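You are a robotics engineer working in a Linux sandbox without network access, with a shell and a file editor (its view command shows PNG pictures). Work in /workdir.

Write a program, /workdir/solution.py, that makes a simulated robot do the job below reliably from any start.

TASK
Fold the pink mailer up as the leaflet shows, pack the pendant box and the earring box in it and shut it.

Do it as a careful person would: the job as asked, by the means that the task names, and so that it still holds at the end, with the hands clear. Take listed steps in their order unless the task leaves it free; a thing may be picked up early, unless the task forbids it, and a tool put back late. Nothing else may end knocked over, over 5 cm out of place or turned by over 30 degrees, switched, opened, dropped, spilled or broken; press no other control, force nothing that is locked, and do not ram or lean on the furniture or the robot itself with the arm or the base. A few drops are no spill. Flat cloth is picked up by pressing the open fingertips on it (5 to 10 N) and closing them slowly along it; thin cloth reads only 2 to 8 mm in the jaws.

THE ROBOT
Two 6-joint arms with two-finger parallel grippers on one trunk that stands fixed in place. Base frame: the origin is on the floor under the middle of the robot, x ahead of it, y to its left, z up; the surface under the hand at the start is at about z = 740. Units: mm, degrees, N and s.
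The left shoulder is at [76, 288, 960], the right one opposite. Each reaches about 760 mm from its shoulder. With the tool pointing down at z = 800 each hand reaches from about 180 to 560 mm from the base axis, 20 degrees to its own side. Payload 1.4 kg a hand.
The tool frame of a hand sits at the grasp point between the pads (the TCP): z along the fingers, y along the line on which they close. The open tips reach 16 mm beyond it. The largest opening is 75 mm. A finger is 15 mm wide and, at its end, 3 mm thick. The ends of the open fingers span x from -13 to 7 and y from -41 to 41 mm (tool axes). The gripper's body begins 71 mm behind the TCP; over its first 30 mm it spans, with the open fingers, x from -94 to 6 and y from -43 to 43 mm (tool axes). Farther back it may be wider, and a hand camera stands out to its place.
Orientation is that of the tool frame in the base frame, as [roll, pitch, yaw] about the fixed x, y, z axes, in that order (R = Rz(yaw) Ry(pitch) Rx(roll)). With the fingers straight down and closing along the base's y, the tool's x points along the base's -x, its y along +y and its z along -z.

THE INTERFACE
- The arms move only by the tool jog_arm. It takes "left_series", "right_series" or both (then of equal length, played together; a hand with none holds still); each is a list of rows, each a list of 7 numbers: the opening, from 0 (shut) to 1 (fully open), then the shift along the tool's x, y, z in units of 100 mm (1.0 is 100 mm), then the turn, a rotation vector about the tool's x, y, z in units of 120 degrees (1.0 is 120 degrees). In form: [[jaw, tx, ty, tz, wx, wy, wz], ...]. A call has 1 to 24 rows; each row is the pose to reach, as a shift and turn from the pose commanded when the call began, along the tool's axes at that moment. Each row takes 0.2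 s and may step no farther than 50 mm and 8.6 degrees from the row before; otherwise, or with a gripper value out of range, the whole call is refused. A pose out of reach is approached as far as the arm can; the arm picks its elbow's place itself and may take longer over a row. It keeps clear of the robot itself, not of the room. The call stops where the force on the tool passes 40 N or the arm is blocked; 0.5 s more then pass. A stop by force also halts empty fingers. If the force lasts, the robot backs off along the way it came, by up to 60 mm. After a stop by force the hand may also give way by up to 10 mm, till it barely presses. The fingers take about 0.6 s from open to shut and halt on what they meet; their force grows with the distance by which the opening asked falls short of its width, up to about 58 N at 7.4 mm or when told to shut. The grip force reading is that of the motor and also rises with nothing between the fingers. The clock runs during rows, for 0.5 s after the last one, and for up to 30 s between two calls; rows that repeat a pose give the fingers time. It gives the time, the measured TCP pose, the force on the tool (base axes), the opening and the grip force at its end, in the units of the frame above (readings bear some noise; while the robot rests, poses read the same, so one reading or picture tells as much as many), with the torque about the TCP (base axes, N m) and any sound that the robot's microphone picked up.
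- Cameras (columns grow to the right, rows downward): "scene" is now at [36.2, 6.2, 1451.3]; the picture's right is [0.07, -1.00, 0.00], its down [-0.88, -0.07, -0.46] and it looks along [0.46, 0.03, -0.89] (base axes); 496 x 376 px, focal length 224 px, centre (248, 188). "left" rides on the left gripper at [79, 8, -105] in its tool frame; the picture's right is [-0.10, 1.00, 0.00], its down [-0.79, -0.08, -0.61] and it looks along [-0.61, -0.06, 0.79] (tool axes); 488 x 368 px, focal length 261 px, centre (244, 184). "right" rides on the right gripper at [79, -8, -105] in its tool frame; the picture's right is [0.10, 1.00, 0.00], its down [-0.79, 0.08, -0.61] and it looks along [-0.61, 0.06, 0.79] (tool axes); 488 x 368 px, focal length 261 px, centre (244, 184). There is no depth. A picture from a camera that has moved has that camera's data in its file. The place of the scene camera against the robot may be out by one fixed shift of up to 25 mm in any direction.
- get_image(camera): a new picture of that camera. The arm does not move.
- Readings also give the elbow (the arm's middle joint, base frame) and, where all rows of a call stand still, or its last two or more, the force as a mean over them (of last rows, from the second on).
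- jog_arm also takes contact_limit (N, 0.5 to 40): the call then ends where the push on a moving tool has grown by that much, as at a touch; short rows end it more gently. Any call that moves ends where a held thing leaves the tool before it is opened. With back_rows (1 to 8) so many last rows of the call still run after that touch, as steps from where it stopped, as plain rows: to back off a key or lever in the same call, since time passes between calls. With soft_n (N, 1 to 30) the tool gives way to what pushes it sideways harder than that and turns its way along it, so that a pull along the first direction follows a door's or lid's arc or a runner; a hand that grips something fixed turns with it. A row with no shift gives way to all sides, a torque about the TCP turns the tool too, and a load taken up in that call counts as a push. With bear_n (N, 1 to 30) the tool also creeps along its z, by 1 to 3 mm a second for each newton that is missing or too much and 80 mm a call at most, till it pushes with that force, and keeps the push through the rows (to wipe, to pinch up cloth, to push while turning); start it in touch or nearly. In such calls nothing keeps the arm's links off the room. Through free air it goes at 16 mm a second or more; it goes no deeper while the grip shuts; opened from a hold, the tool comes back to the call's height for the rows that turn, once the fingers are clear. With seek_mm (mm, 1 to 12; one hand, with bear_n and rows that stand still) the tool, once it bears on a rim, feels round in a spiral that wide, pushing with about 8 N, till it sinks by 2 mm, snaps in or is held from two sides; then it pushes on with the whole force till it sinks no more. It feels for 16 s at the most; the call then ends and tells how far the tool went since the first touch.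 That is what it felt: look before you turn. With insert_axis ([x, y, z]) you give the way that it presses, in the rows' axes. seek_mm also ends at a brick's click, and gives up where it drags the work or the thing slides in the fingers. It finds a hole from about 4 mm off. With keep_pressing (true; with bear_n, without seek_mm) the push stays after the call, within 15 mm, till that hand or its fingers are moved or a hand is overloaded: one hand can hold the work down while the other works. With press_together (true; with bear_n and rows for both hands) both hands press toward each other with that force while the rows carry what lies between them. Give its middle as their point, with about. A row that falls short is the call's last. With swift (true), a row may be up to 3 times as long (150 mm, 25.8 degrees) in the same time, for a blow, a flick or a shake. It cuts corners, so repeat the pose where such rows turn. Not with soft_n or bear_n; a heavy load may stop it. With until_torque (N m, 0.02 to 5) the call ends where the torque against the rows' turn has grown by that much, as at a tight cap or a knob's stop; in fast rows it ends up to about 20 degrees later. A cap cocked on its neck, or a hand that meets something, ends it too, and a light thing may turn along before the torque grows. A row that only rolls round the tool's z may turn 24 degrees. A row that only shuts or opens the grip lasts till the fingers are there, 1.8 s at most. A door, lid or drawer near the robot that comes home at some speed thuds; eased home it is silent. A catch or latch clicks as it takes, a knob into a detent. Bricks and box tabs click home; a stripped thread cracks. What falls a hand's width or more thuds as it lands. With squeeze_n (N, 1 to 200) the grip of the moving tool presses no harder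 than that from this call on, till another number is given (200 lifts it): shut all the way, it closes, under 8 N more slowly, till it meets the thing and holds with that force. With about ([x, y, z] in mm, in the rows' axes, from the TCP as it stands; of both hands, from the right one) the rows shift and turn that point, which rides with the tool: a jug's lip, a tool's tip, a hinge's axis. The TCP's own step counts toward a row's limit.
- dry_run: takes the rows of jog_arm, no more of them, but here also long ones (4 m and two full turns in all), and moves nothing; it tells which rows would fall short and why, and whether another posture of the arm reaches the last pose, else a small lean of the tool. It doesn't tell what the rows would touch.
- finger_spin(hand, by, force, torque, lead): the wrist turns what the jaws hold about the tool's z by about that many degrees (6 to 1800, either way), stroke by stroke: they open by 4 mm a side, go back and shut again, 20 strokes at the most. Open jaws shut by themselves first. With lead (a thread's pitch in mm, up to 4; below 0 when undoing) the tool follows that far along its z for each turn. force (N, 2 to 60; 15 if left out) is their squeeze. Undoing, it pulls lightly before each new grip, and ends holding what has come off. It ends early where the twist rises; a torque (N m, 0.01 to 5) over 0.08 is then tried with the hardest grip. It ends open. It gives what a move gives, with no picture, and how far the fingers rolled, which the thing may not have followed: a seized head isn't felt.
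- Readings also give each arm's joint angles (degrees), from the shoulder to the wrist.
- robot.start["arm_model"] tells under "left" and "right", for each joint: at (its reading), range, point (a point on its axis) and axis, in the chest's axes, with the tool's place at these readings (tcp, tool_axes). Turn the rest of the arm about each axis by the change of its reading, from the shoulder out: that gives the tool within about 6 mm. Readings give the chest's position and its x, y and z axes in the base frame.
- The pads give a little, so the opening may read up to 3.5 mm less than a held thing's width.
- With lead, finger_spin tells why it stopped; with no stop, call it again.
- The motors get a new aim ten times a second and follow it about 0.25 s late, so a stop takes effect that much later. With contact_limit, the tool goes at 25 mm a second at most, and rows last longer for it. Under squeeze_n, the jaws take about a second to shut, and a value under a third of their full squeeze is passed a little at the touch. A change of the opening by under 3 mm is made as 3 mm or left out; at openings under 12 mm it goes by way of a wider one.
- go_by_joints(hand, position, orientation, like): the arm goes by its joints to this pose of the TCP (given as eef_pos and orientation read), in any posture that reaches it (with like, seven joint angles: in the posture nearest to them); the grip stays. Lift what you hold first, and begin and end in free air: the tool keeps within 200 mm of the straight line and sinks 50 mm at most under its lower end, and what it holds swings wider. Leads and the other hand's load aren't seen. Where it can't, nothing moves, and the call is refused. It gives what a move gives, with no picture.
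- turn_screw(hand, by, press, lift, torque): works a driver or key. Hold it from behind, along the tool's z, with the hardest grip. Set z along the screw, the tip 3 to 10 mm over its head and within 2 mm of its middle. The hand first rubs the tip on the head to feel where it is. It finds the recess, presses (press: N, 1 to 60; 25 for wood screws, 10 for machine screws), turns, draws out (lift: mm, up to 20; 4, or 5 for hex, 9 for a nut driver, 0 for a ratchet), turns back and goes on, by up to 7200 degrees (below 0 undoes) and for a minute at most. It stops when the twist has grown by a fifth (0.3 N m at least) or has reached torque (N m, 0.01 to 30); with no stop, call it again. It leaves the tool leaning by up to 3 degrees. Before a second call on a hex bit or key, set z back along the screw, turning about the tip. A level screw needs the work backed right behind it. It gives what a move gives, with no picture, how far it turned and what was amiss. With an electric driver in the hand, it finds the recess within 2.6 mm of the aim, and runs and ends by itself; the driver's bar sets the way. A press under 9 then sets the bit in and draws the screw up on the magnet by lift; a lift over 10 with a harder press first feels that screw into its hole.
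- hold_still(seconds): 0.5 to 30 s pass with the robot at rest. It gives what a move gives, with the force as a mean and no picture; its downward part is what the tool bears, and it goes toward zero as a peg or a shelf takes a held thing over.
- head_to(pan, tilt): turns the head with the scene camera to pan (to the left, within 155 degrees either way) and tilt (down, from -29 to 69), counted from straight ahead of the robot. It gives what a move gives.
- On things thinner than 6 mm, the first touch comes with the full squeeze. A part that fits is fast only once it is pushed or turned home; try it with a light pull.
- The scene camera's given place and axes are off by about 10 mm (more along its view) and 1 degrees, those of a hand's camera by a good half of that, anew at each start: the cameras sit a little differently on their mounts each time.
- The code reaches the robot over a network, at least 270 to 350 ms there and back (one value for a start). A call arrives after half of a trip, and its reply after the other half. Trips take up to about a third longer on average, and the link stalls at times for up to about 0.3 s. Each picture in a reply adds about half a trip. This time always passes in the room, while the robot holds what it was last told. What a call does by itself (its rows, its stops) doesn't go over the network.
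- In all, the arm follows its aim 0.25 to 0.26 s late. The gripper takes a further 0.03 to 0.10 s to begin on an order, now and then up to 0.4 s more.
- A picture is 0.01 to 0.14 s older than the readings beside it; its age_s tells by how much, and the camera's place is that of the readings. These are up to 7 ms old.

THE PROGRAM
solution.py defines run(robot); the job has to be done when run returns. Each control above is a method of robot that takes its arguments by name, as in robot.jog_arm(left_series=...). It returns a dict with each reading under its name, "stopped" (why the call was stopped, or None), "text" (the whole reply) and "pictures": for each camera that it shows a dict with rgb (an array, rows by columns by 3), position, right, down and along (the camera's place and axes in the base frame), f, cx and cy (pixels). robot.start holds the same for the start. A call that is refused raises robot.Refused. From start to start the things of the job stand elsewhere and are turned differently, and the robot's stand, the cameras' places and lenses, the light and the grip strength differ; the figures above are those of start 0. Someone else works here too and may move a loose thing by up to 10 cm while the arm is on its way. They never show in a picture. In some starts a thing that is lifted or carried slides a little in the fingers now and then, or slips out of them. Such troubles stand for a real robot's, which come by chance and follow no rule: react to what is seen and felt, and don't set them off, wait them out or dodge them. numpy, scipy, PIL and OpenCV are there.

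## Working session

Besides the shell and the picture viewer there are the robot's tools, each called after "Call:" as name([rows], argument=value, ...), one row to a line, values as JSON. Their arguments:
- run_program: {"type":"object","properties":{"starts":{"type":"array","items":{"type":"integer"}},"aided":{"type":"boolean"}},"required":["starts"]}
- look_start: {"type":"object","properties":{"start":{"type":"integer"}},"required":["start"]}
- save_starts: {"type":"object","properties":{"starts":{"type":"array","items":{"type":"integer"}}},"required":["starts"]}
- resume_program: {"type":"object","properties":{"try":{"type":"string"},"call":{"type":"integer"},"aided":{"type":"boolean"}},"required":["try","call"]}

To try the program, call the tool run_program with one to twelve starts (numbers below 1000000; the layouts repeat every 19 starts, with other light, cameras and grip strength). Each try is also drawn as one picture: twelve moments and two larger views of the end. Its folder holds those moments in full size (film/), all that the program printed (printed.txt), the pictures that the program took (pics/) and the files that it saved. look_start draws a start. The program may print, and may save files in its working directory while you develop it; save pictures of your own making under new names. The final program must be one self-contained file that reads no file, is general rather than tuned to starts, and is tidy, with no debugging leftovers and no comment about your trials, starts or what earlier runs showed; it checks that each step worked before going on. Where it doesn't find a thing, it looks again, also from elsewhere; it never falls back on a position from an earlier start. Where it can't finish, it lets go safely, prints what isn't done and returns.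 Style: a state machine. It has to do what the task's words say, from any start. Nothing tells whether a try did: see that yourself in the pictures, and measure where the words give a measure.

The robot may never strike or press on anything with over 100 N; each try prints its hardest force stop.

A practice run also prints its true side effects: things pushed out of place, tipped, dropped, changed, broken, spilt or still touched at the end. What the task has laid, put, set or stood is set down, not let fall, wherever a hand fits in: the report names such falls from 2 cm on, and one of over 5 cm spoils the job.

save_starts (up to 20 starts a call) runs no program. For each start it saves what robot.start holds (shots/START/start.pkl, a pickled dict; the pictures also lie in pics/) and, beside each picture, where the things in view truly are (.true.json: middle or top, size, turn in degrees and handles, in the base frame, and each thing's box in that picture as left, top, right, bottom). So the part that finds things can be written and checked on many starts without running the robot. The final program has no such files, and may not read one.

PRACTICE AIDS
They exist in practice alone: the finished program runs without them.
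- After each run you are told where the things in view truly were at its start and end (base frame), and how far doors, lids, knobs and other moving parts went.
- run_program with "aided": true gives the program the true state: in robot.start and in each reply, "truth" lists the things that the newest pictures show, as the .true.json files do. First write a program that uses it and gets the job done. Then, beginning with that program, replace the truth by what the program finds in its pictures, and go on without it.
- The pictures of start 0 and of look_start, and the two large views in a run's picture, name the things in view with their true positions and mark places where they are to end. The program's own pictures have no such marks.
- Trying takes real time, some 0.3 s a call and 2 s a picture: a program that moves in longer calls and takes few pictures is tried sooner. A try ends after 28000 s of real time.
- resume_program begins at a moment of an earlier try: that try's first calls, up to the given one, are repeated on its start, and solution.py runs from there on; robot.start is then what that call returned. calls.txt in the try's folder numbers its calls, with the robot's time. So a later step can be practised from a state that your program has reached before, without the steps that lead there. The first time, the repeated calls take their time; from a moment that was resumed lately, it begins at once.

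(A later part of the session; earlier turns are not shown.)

```bash
cd /workdir; wc -l src/*.py; cat src/e_motion.py
```

```text
   102 src/a_geom.py
   218 src/b_arm.py
   122 src/c_mailer.py
   378 src/d_sight.py
   239 src/e_motion.py
   246 src/f_watch.py
   152 src/g_strokes.py
   175 src/h_holds.py
   275 src/i_folds.py
   118 src/j_pack.py
   287 src/k_job.py
     2 src/z_run.py
  2314 total
# ---------------------------------------------------------------- moving the arms

ROBOT_BODY = np.r_[balls(sheet(vec(100, -430, 880), 62 * EX, 860 * EY, 25), 14),
                   balls(sheet(vec(150, -430, 780), 70 * EZ, 860 * EY, 25), 23)]
MOST_ROWS = 24
FULL_SQUEEZE = 200
MOST_LEAD = 100.0    # a command farther ahead of the hand counts as blocked
PARK = {hand: (vec(300, 400 * s, 960), tool(180 + 15 * s)) for hand, s in SIDE.items()}


@dataclass
class Aim:
    """A pose for a hand, in the mailer's frame."""
    place: np.ndarray          # where the working point is to be
    axes: np.ndarray
    jaw: float = 0.0           # opening in mm
    force: tuple = (0, 0, 0)   # what the working point is to push with
    point: tuple = (0, 0, 0)   # the working point, from midway between the tips, in the tool's axes
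    folds: dict = field(default_factory=dict)  # the creases that stand otherwise by then

    def moved(self, shift, **changes):
        return replace(self, place=np.add(self.place, shift), **changes)

    def pushing(self, force):
        return replace(self, force=force)

    def slack(self):
        return replace(self, force=(0, 0, 0))

    def drawn_back(self, distance, **changes):
        return self.moved(-distance * self.axes[:, 2], **changes)

    def tip(self, mailer):
        return mailer.world(self.place - self.axes @ self.point), mailer.axes @ self.axes


class Motion:
    """Moves the soft arms: each command leads its target by the friction and the load to be expected."""

    def __init__(self, robot):
        self.robot = robot
        self.arms = {hand: Arm(hand, robot.start) for hand in SIDE}
        self.mailer = None
        self.things = {}  # balls that outline the other things on the table
        self.clicks = 0   # how many clicks the microphone has picked up

    # -- commands

    def jog(self, series, **options):
        """Plays (joint command, opening) rows of equal number for one hand or both."""
        rows, last = {hand: [] for hand in series}, {hand: self.arms[hand].command for hand in series}
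        for step in zip(*series.values()):
            ends = [Chain(hand, [last[hand], q]) for hand, (q, _) in zip(series, step)]
            parts = 1 + int(max(max(norm(c.tcp[1] - c.tcp[0]) / 45, norm(rotvec(c.axes[0].T @ c.axes[1])) / 8)
                                for c in ends))
            for hand, (q, jaw) in zip(series, step):
                rows[hand] += [(between, jaw) for between in np.linspace(last[hand], q, parts + 1)[1:]]
                last[hand] = q
        arguments = {}
        for hand in rows:
            arm, (commands, jaws) = self.arms[hand], zip(*rows[hand][:MOST_ROWS])
            start, chain = Chain(hand, arm.command), Chain(hand, commands)
            arguments[hand + "_series"] = np.c_[np.clip(np.array(jaws) / OPEN, 0, 1), (chain.tcp - start.tcp) @ start.axes / 100,
                                                rotvec(start.axes.T @ chain.axes) / 120].tolist()
            arm.has_let_go |= arm.asked < arm.opening - 1 < max(jaws)
            arm.command, arm.jaw, arm.asked = commands[-1], jaws[-1], jaws[-1]
        reply, done = self.robot.jog_arm(**arguments, **options), MOST_ROWS
        for arm in self.arms.values():
            arm.read(reply)
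        self.clicks += "".join(re.findall(r"heard: .*", reply["text"])).count("click")
        slip = re.search(r"row (\d+).*left the tool", reply["stopped"] or "")
        if slip:
            done = int(slip[1])
            for hand in rows:
                self.arms[hand].command = self.arms[hand].q
                rows[hand] += rows[hand][-1:]
        elif reply["stopped"] or re.search(r"short by (?!0\.0 mm and \d\.)", reply["text"]):
            for hand in rows:
                self.arms[hand].halt()
            raise Trouble(f"an arm stopped: {reply['stopped'] or 'it fell short of its aim'}")
        if len(rows[hand]) > done:
            self.jog({hand: rest[done:] for hand, rest in rows.items()}, **options)

    def lead(self, hand, targets, jaws, pushes):
        arm, rows = self.arms[hand], []
        if (joint_margin(np.array(targets)) < np.minimum(1, joint_margin(arm.target) - .5)).any():
            raise Trouble(f"the {hand} hand cannot reach its aim")
        for q, jaw, push in zip(targets, jaws, pushes):
            arm.drift = np.clip(arm.drift + (q - arm.target) / .1, -1, 1)
            arm.target, arm.push = q, push
            rows.append((q + PLAY * arm.drift + arm.trim + push * (1 / STIFFNESS + FLEX), jaw))
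        return rows

    def move(self, step=12, least=1, **aims):
        """Takes one hand or both through their aims in straight lines, `step` mm a row."""
        series = {hand: [] for hand in aims}
        for ends in zip(*aims.values()):
            legs = [(self.arms[hand].tip(self.arms[hand].target), aim.tip(self.mailer))
                    for hand, aim in zip(aims, ends)]
            count = max(least, *(int(max(norm(b[0] - a[0]), 3 * norm(rotvec(a[1].T @ b[1]))) / step) + 1
                                 for a, b in legs))
            share = np.linspace(0, 1, count + 1)[1:, None]
            for hand, aim, (a, b) in zip(aims, ends, legs):
                arm = self.arms[hand]
                targets = arm.posture(a[0] + share * (b[0] - a[0]), a[1] @ turn(share * rotvec(a[1].T @ b[1])))
                chain = Chain(hand, targets[-1])
                push = chain.torques(chain.tcp + chain.axes @ (TIP + aim.point), self.mailer.axes @ aim.force)
                push /= max(1, norm(Chain(hand, targets[-1] + push * (1 / STIFFNESS + FLEX)).tcp - chain.tcp) / MOST_LEAD)
                series[hand] += self.lead(hand, targets, arm.jaw + share[:, 0] * (aim.jaw - arm.jaw),
                                          arm.push + share * (push - arm.push))
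                arm.jaw = aim.jaw
        self.jog(series)

    def grip(self, hand, jaw, squeeze=FULL_SQUEEZE):
        self.arms[hand].squeeze = squeeze
        self.jog({hand: [(self.arms[hand].command, jaw)]}, squeeze_n=squeeze)
        return self.arms[hand].opening

    def settle(self, hand, within=1.2):
        """In free air, trims away what friction has left between the target and the readings."""
        arm = self.arms[hand]
        for _ in range(4):
            if norm(arm.tip()[0] - arm.tip(arm.target)[0]) < within:
                return
            miss, changed = arm.target - arm.q, arm.resume()
            off = np.abs(miss) > .08
            arm.drift = np.where(off, np.clip(arm.drift + 1.2 * np.sign(miss), -1, 1), arm.drift)
            arm.trim = np.clip(arm.trim + .7 * miss * off * (not changed), -1.2, 1.2)
            self.jog({hand: self.lead(hand, [arm.target], [arm.jaw], [arm.push])})

    def where(self, hand, point=(0, 0, 0)):
        """Where a working point of the hand has got to, in the mailer's frame."""
        tip, axes = self.arms[hand].tip(self.arms[hand].strained())
        return self.mailer.local(tip + axes @ point)

    def now(self, hand):
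        """The aim at which the hand stays as it is, without pushing."""
        tip, axes = self.arms[hand].tip(self.arms[hand].target)
        return Aim(self.mailer.local(tip), self.mailer.axes.T @ axes, self.arms[hand].jaw)

    def drive(self, hand, aims, most=4.0, within=3.0):
        """Goes through aims against a load, pushing up to `most` N harder wherever the hand lags. Gives the last lag."""
        arm, extra, lag = self.arms[hand], 0.0, 0.0
        for aim in aims:
            way = np.array(aim.force) / max(norm(aim.force), 1e-6)
            for _ in range(3):
                self.move(step=7, least=2, **{hand: [replace(aim, force=aim.force + extra * way)]})
                lag, spent = (aim.place - self.where(hand, aim.point)) @ way, extra >= most
                chain = Chain(hand, arm.q)
                levers = chain.torques(chain.tcp + chain.axes @ TIP, self.mailer.axes @ way)
                give = levers ** 2 @ np.radians(1000 / STIFFNESS + 1000 * FLEX)
                extra = np.clip(extra + .8 * lag / (give + .5), -norm(aim.force) / 2, most)
                if lag < within or spent:
                    break
        return lag

    # -- free moves

    def posture(self, hand, aim):
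        return self.arms[hand].posture(*aim.tip(self.mailer))

    def obstacles(self, hand):
        other = self.arms[OTHER[hand]]
        around = [ROBOT_BODY, other.outline(other.q, other.jaw) + [0, 0, 0, 15], *self.things.values()]
        return np.concatenate(around + ([self.mailer.outline()] if self.mailer else []))

    def room(self, hand, postures, jaw, obstacles):
        arm = self.arms[hand]
        room = [*arm.clearance(postures, jaw, obstacles), *arm.headroom(postures, jaw)]
        if arm.load:
            room.append((norm(obstacles[:, :3] - arm.tip(postures)[0][:, None]) - obstacles[:, 3]).min(1) - arm.load)
        return np.min(room, axis=0)

    def route(self, hand, goal, jaw):
        """Postures between which the arm can go straight by its joints without touching anything."""
        arm, obstacles = self.arms[hand], self.obstacles(hand)
        ends = np.array([arm.target, goal])
        at_ends, tips = self.room(hand, ends, jaw, obstacles), arm.tip(ends)[0]
        chance, margin = np.random.default_rng(0), min(14, joint_margin(ends).min() - .1)

        def spare(postures):
            needed = np.minimum(18, (at_ends[:, None] - 2 + .15 * norm(arm.tip(postures)[0] - tips[:, None])).min(0))
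            return np.minimum(self.room(hand, postures, jaw, obstacles) - needed, joint_margin(postures) - margin)

        def free(a, b):
            postures = np.linspace(a, b, int(np.abs(b - a).max() / 2) + 4)
            return all((spare(postures[k::4]) >= 0).all() for k in (2, 0, 1, 3))

        def ways_out(q):
            tip, axes = arm.tip(q)
            shifts = [-b * axes[:, 2] + u * EZ for b, u in ((70, 0), (0, 60), (50, 70), (0, 140), (130, 40))]
            return [[q]] + [[q, p] for p in arm.posture(tip + np.array(shifts), axes) if free(q, p)]

        def grown(tree):
            way = tree[chance.integers(len(tree))]
            tip, axes = arm.tip(way[-1])
            postures = arm.posture(tip + chance.normal(size=(12, 3)) * 45 + 20 * EZ,
                                   turn(chance.normal(size=(12, 3)) * 10) @ axes)
            best = postures[spare(postures).argmax()]
            return [way + [best]] if free(way[-1], best) else []

        outs, ins, park = ways_out(ends[0]), ways_out(goal), arm.posture(*PARK[hand])
        tried = set()
        for _ in range(250):
            for (i, out), (k, into) in itertools.product(enumerate(outs), enumerate(ins)):
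                if (i, k) not in tried and (max(i, k) < 6 or i == len(outs) - 1 and k < 4 or k == len(ins) - 1 and i < 4):
                    tried.add((i, k))
                    if free(out[-1], into[-1]):
                        return out[1:] + into[::-1]
            homeward = [next((way for way in tree[:-4:-1] + tree[:6] if free(way[-1], park)), None) for tree in (outs, ins)]
            if all(homeward):
                return homeward[0][1:] + [park] + homeward[1][::-1]
            outs, ins = (tree + ([] if way else grown(tree)) for tree, way in zip((outs, ins), homeward))
        raise Trouble(f"the {hand} hand finds no free way")

    def swing(self, hand, goal, jaw):
        """Takes an arm through free air to a posture."""
        arm = self.arms[hand]
        if joint_margin(goal) < 1:
            raise Trouble(f"the {hand} hand cannot reach its aim")
        targets, last = [], arm.target
        for q in self.route(hand, goal, max(jaw, arm.jaw)):
            share = np.linspace(0, 1, int(np.abs(q - last).max() / 5) + 3)[1:, None]
            targets += list(last + (q - last) * (share + share ** 2 * (3 - 2 * share)) / 2)
            last = q
        arm.trim = np.zeros(6)
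        rows = self.lead(hand, targets, np.linspace(arm.jaw, jaw, len(targets)), np.zeros((len(targets), 6)))
        self.jog({hand: rows}, squeeze_n=arm.squeeze if arm.load else FULL_SQUEEZE)
        arm.resume()

    def travel(self, hand, aim):
        self.swing(hand, self.posture(hand, aim), aim.jaw)

    def park(self, hand):
        arm = self.arms[hand]
        if norm(arm.posture(*PARK[hand]) - arm.target) > 8:
            self.swing(hand, arm.posture(*PARK[hand]), arm.jaw)
```

```bash
cd /workdir; cat src/g_strokes.py src/h_holds.py
```

```text
# ---------------------------------------------------------------- planning strokes

FINGER = 3.0    # thickness of a fingertip
ELASTIC = 13.0  # a crease springs back fully from this angle
MOST_COST = 150


def lacking(have, need):
    """Cost of having less room than is wanted."""
    return 10 * (np.maximum(need - have, 0) / need) ** 2 + 20 * np.maximum(-have, 0) / need


def standing(mailer, but=()):
    """The card that stands clear of the table."""
    card = mailer.outline([name for name in PANELS if name not in but] + ["base"])
    return card[card[:, 2] > TABLE + 2 * CARD]


@dataclass
class Mark:
    """One moment of a stroke: how the mailer stands, where the fingertip is and how it pushes."""
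    mailer: Mailer
    place: np.ndarray
    way: np.ndarray
    force: float = 0.0
    gap: float = 0.0  # how far the fingers keep from the card

    def ahead(self, gap=10):
        return replace(self, place=self.place - gap * self.way, force=0, gap=gap)


class Strokes(Watch):
    """Chooses how to hold a hand so that only its fingertips touch the card, and pushes panels over."""

    def postures(self, hand, places, axes, points):
        tips = places - np.einsum("...ij,...j->...i", axes, np.asarray(points, float))
        return self.arms[hand].posture(self.mailer.world(tips), self.mailer.axes @ axes)

    def cost(self, hand, postures, jaw, force, mailer, touched, others=None):
        """How cramped each posture is, among the card, the other things, and the balls `others` or the other arm."""
        arm, other, chain = self.arms[hand], self.arms[OTHER[hand]], Chain(hand, postures)
        others = other.outline(other.q, other.jaw) if others is None else others
        push = chain.torques(chain.tcp + chain.axes @ TIP, force @ self.mailer.axes.T)
        commands, untouched = postures + (1 / STIFFNESS + FLEX) * push, standing(mailer, touched)
        around = np.concatenate([ROBOT_BODY, *self.things.values()])
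        terms = [3 * lacking(np.minimum(joint_margin(postures), joint_margin(commands) + 5), 16),
                 lacking(arm.headroom(postures, jaw)[1], 20),
                 lacking(np.min(arm.clearance(postures, jaw, around), 0), 30),
                 lacking(np.min(arm.clearance(postures, jaw, others), 0) - 25, 40),
                 lacking(arm.clearance(postures, jaw, mailer.outline())[1], 26)]
        if len(untouched):
            terms.append(lacking(arm.clearance(postures, jaw, untouched)[0], 14))
        if np.any(force):
            terms.append(3 * lacking(np.min(arm.clearance(commands, jaw, ROBOT_BODY), 0), 15))
            terms.append(5 * (norm(Chain(hand, commands).tcp - chain.tcp) / MOST_LEAD) ** 4)
        return sum(terms)

    def best(self, hand, options, touched=(), others=None, bias=0):
        """Of several lists of aims, the one that leaves the most room."""
        costs = np.zeros((len(options), len(options[0])))
        for k, aims in enumerate(zip(*options)):
            places, axes, points, jaws, forces = (np.array([getattr(aim, key) for aim in aims], float)
                                                  for key in ("place", "axes", "point", "jaw", "force"))
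            postures = self.postures(hand, places, axes, points)
            able = (joint_margin(postures) > 3) & np.isfinite(costs).all(1)
            costs[~able, k] = np.inf
            if able.any():
                costs[able, k] = self.cost(hand, postures[able], jaws.max(), forces[able],
                                           self.mailer.folded(aims[0].folds), touched, others)
        chosen = np.argmin(costs.sum(1) + bias)
        self.accept(hand, costs[chosen], options[chosen])
        return options[chosen]

    def accept(self, hand, costs, aims):
        if max(costs) > MOST_COST:
            raise Trouble(f"the {hand} hand has no room for its stroke")

    def plan(self, hand, marks, touched):
        """Aims with which the shut fingers push the touched panels through the marks, the hand never ahead of them."""
        arm, steps = self.arms[hand], []
        for mark in marks:
            points = corner(POSES, mark.way)
            able = joint_margin(self.postures(hand, mark.place, POSES, points)) > 4
            if not able.any():
                raise Trouble(f"the {hand} hand cannot reach the {touched[0]}")
            axes, points, back, pushed = POSES[able], points[able], np.full(able.sum(), 40.0), mark.mailer.outline(touched)
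            for _ in range(7):
                postures = self.postures(hand, mark.place - back[:, None] * mark.way, axes, points)
                back = np.clip(back - arm.clearance(postures, 0, pushed)[0] + .7 * mark.gap, 0, 40)
            postures = self.postures(hand, mark.place - back[:, None] * mark.way, axes, points)
            cost = self.cost(hand, postures, 0, mark.force * mark.way, mark.mailer, touched)
            cost += (back / 8) ** 2 + lacking(arm.headroom(postures, 0)[0], 4) + 1e3 * (joint_margin(postures) < 3)
            card, way = mark.mailer.outline(riders(touched[0]))[::2], np.r_[self.mailer.axes @ mark.way, 0]
            cost += 2 * lacking(arm.clearance(postures, 0, np.r_[card + 30 * way, card + 60 * way])[1], 12)
            kept = np.argsort(cost)[:500]
            steps.append([values[kept] for values in (cost, postures, axes, points, back)])
        total, links = steps[0][0], []
        for before, after in zip(steps, steps[1:]):
            change = after[1][:, None] - before[1]
            ways = total + dot(change, change) / 300
            links.append(ways.argmin(1))
            total = ways.min(1) + after[0]
        chosen = [total.argmin()]
        for link in links[::-1]:
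            chosen.insert(0, link[chosen[0]])
        aims = [Aim(mark.place - back[k] * mark.way, axes[k], 0, mark.force * mark.way, points[k])
                for mark, (_, _, axes, points, back), k in zip(marks, steps, chosen)]
        self.accept(hand, [step[0][k] for step, k in zip(steps, chosen)], aims)
        return aims

    def swept(self, hand, aims):
        return np.concatenate([self.arms[hand].outline(self.posture(hand, aim), aim.jaw) for aim in aims])

    def mark_on(self, name, angle, point, moment=0, panel=None, way=1, folds=None):
        """The mark for folding a crease further (`way` 1) or back (-1) to an angle, by a point of the flat blank."""
        mailer = self.mailer.folded({**(folds or {}), name: angle})
        axes, shift = mailer.frames[panel or name]
        radius = (vec(*point, 0) - PANELS[name].hinge) @ PANELS[name].outward
        bent = np.clip(way * (angle - self.mailer.folds[name]) / ELASTIC, 0, 1)
        return Mark(mailer, shift + axes @ vec(*point, CARD * (way < 0)), way * axes[:, 2], bent * moment / radius)

    def riding(self, aim, name, before, after):
        """Where an aim that rides on a panel comes to when the folds change."""
        (a, p), (b, q) = (self.mailer.folded(folds).frames[name] for folds in (before, after))
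        return replace(aim, place=b @ a.T @ (aim.place - p) + q, axes=b @ a.T @ aim.axes, folds=after)

    def carried(self, aim, goal):
        """Where an aim that rides with the mailer comes to when the mailer goes to `goal`."""
        spin = self.mailer.axes.T @ goal.axes
        return replace(aim, place=self.mailer.local(goal.world(aim.place)), axes=spin @ aim.axes, force=spin @ aim.force)

    def approach(self, hand, *aims, within=2.0):
        """Travels to the first aim, checks from there where the mailer is, and comes to rest at the last."""
        self.travel(hand, aims[0])
        self.glance(hand)
        self.move(**{hand: aims[-1:]})
        self.settle(hand, within)

    def push(self, hand, marks, touched, rest):
        """Pushes a panel through the marks, and lets it spring back. At the mark `rest` it has left the fingers.

        Gives how far the fingers stayed short of the last mark.
        """
        aims = self.plan(hand, marks, touched)
        self.approach(hand, aims[0], within=2.5)
        self.move(step=7, **{hand: aims[1:]})
        lag = (aims[-1].place - self.where(hand, aims[-1].point)) @ marks[-1].way
        back = aims[-2:rest:-1] + [aims[rest].moved(-8 * marks[rest].way)]
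        self.move(step=14, **{hand: [aim.slack() for aim in back]})
        return lag


# ---------------------------------------------------------------- holding and moving the mailer

def side_wall(side):
    return [f"{side} {name}" for name in ("outer wall", "wall top", "inner wall")]


def ears(side):
    return [f"{side} back ear", f"{side} front ear"]


WALL_MIDDLE = 84.5       # Y of the middle of a rolled side wall
WALL_TOP = 66.0
DOUBLE_WALL = (6, 13.5)  # what the jaws read on a side wall that is latched


@dataclass
class Hold:
    hand: str
    kind: str            # "pin", "clasp", "wall" or "rim"
    force: np.ndarray
    way_out: np.ndarray


class Holds(Strokes):
    """Ways in which one hand keeps the mailer still for the other, and in which the mailer is moved."""

    def __init__(self, robot):
        super().__init__(robot)
        self.holds = {}

    def holding(self, hand):
        return self.holds[hand].kind if hand in self.holds else None

    def bear_down(self, hand, aim, kind, force, way_out):
        self.holds[hand] = Hold(hand, kind, force, way_out)
        self.move(least=3, **{hand: [aim.pushing(-3 * EZ), aim.pushing(force)]})

    def release(self, hand):
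        """Lets go of the mailer, if this hand holds it."""
        hold = self.holds.pop(hand, None)
        if hold:
            aim = self.now(hand)
            self.move(least=3, **{hand: [aim.pushing(hold.force / 6), aim]})
            if hold.kind != "pin":
                self.grip(hand, 25)
            self.move(**{hand: [aim.moved(hold.way_out, jaw=self.arms[hand].jaw)]})

    def clear(self, *hands):
        for hand in hands:
            self.release(hand)
            self.park(hand)

    def pin(self, hand, places, stroke, wall, most):
        """Presses the flat card on the table with shut fingers, clear of the other hand's stroke and the wall's swing.

        Of the places, those near the wall hold best, and those near the table's edge do not hold at all.
        """
        self.park(OTHER[hand])
        poses = POSES[::2][POSES[::2, 2, 2] < -cos(47)]
        levers = [.25 * abs(x - PANELS[wall].hinge[0]) + 5 * lacking(self.mailer.x + x - self.front_edge, 60) for x, _ in places]
        options = [[Aim(vec(*place, CARD), axes, 0, -20 * EZ, corner(axes, -EZ))] for place in places for axes in poses]
        card = [standing(self.mailer.folded({wall: angle}))[::2] for angle in np.arange(most, self.mailer.folds[wall], -9)]
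        others = np.r_[self.swept(OTHER[hand], stroke), np.concatenate(card) - [0, 0, 0, 20]]
        aim = self.best(hand, options, others=others, bias=np.add.outer(levers, 16 * (1 + poses[:, 2, 2])).ravel())[0].slack()
        self.approach(hand, aim.moved(25 * EZ), aim.moved(3 * EZ))
        self.bear_down(hand, aim, "pin", -20 * EZ, 25 * EZ)

    def clasp(self, hand):
        """Draws the half-raised front wall upright between the jaws, and presses its foot on the table."""
        s, options = SIDE[hand], []
        for y, lean, camera in itertools.product((25, 35, 45), (0, 10, 20, 30, 40), (90, -90)):
            axes = turn(-3 * EY) @ tool(camera, lean, 90 * s)
            options.append([Aim(vec(x, s * y, CARD), axes, jaw,
                                point=corner(axes, -EZ) * EX + np.sign(axes[0, 1]) * jaw / 2 * EY)
                            for x, jaw in ((-48, 66), (-51, 3))])
        middle = balls(self.mailer.world(sheet(vec(-100, 0, 60), 200 * EX, 200 * EZ, 20)), -10)
        wide, shut = self.best(hand, options, ["front wall"], middle)
        self.approach(hand, wide.moved(70 * EZ), wide.moved(5 * EZ))
        self.move(least=3, **{hand: [wide.pushing(-4 * EZ)]})
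        self.move(step=2.5, **{hand: [shut.pushing(-4 * EZ)]})
        self.grip(hand, 0, 40)
        self.bear_down(hand, replace(shut, jaw=0), "clasp", -16 * EZ, 70 * EZ)

    def take_wall(self, hand):
        """Grips the latched side wall on the hand's own side, and presses it on the table."""
        options = [[Aim(vec(x, SIDE[hand] * WALL_MIDDLE, 40), tool(camera, lean, 180), 30, -12 * EZ)]
                   for x in (-20, -10, 0) for lean in (10, 20, 30, 40) for camera in (180, 0)]
        aim = self.best(hand, options, side_wall(hand) + ears(hand))[0].slack()
        self.approach(hand, aim.drawn_back(45))
        self.move(**{hand: [aim]})
        self.settle(hand, 1.5)
        if not DOUBLE_WALL[0] < self.grip(hand, 0) < DOUBLE_WALL[1]:
            raise Trouble(f"the {hand} hand has missed its wall")
        self.bear_down(hand, replace(aim, jaw=0), "wall", -12 * EZ, 70 * EZ)

    def take_rim(self, hand):
        """Sets the slightly open jaws on the outer edge of a side wall, out of the lid's way."""
        s, jaw, force, options = SIDE[hand], 10, vec(0, -3 * SIDE[hand], -16), []
        for lean, x in itertools.product((52, 58), (-15, 0)):
            axes = tool(180, lean, 90 * s)
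            options.append([Aim(vec(x, s * (89.5 - jaw * cos(lean)), WALL_TOP), axes, jaw, force,
                                vec(2, np.sign(axes[2, 1]) * jaw / 2, 0))])
        aim = self.best(hand, options, PANELS)[0].slack()
        self.approach(hand, aim.moved((0, 22 * s, 10)), aim.moved((0, 10 * s, 4)), within=1.2)
        self.move(step=4, least=3, **{hand: [aim.moved((0, -3 * s, 4))]})
        self.bear_down(hand, aim.moved(-3 * s * EY), "rim", force, vec(0, 30 * s, 30))

    # -- moving the mailer

    def gap(self, mailer, names=("leaflet", *SIZES)):
        """How far the mailer keeps from these things."""
        card = cKDTree(mailer.outline()[:, :3])
        return min([(card.query(thing[:, :3])[0] - thing[:, 3]).min() for name, thing in self.things.items() if name in names] + [100])

    def course(self, goal):
        """Poses by which the mailer gets to `goal`, turning early or late so as to keep off the other things."""
        start, end = np.array([[m.x, m.y, wrap(m.yaw)] for m in (self.mailer, goal)])
        share = np.linspace(0, 1, 9)[1:, None]
        courses = [[Mailer(*pose, self.mailer.folds) for pose in start + (end - start) * share ** np.array(haste)]
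                   for haste in ((1, 1, 1), (1, 1, 2), (1, 1, .6), (2, .7, 2), (.7, 2, 2))]
        return max(courses, key=lambda course: min(15, *map(self.gap, course)))

    def carry(self, goal, clamp=5, press=3):
        """Clamps the blank between both hands, by a flat edge on either side, and slides it over the table."""
        course, spots = self.course(goal), {"back ear": (78, 135), "inner wall": (0, WALL_END), "front ear": (-78, 135)}
        flat = {name: spot for name, spot in spots.items()
                if all(self.mailer.place(f"{side} {name}", vec(spot[0], s * spot[1], 0))[2] < 2 for side, s in SIDE.items())}
        aims = self.clamping(list(flat.values()), course)

        def both(make):
            return {hand: make(aims[hand], s) for hand, s in SIDE.items()}

        def along(aim, s):
            path = [self.carried(aim.pushing((0, -s * clamp, -press)), pose) for pose in course]
            way = path[-1].place - aim.place
            return [a.pushing(a.force + .9 * press * way / max(norm(way), 20)) for a in path]

        for hand, s in SIDE.items():
            self.travel(hand, aims[hand].moved((0, 12 * s, 30)))
        self.glance("right")
        self.move(step=6, **both(lambda a, s: [a.moved(12 * s * EY, force=-press * EZ)]))
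        self.move(step=3, least=4, **both(lambda a, s: [a.pushing((0, -s * force, -press)) for force in (3, clamp + 1)]))
        self.move(step=8, **both(along))
        self.mailer = course[-1]
        self.move(step=8, least=3, **both(lambda a, s: [a.moved(12 * s * EY, force=-EZ), a.moved((0, 24 * s, 8)),
                                                        a.moved((0, 28 * s, 50))]))

    def clamping(self, spots, course):
        """For each hand, the aim at the pair of edges by which both can best follow the course."""
        choices = []
        for spot, hand in itertools.product(spots, SIDE):
            s, tilts = SIDE[hand], np.arange(0, 45, 5)
            aims = [Aim(vec(spot[0], s * (spot[1] + 1.5), 0), turn(-tilt * EY) @ tool(180, 11, 90 * s),
                        point=(7.5 * min(1, tilt / 10), 0, 0)) for tilt in tilts]
            costs = .06 * tilts
            for ridden in zip(*([aim.moved(14 * s * EY), self.carried(aim, course[3]), self.carried(aim, course[-1])]
                                for aim in aims)):
                postures = np.array([self.posture(hand, aim) for aim in ridden])
                costs = costs + self.cost(hand, postures, 0, 0 * EZ, Mailer(0, 0, 0), PANELS, ROBOT_BODY)
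                costs[joint_margin(postures) < 3] = np.inf
            choices.append((costs.min(), aims[costs.argmin()]))
        left, right = min(zip(choices[::2], choices[1::2]), key=lambda pair: pair[0][0] + pair[1][0])
        self.accept("left", [left[0]], [left[1]])
        self.accept("right", [right[0]], [right[1]])
        return {"left": left[1], "right": right[1]}

    def drag(self, hand, goal):
        """Lifts the mailer a little with the hand that grips it, and sets it down at `goal`."""
        aim, course = self.now(hand), self.course(goal)
        self.move(least=3, **{hand: [aim, aim.moved(10 * EZ)]})
        self.move(**{hand: [self.carried(aim.moved(10 * EZ), pose) for pose in course[1::2]]})
        self.mailer = course[-1]
        self.move(least=3, **{hand: [aim, aim.pushing(self.holds[hand].force)]})
```

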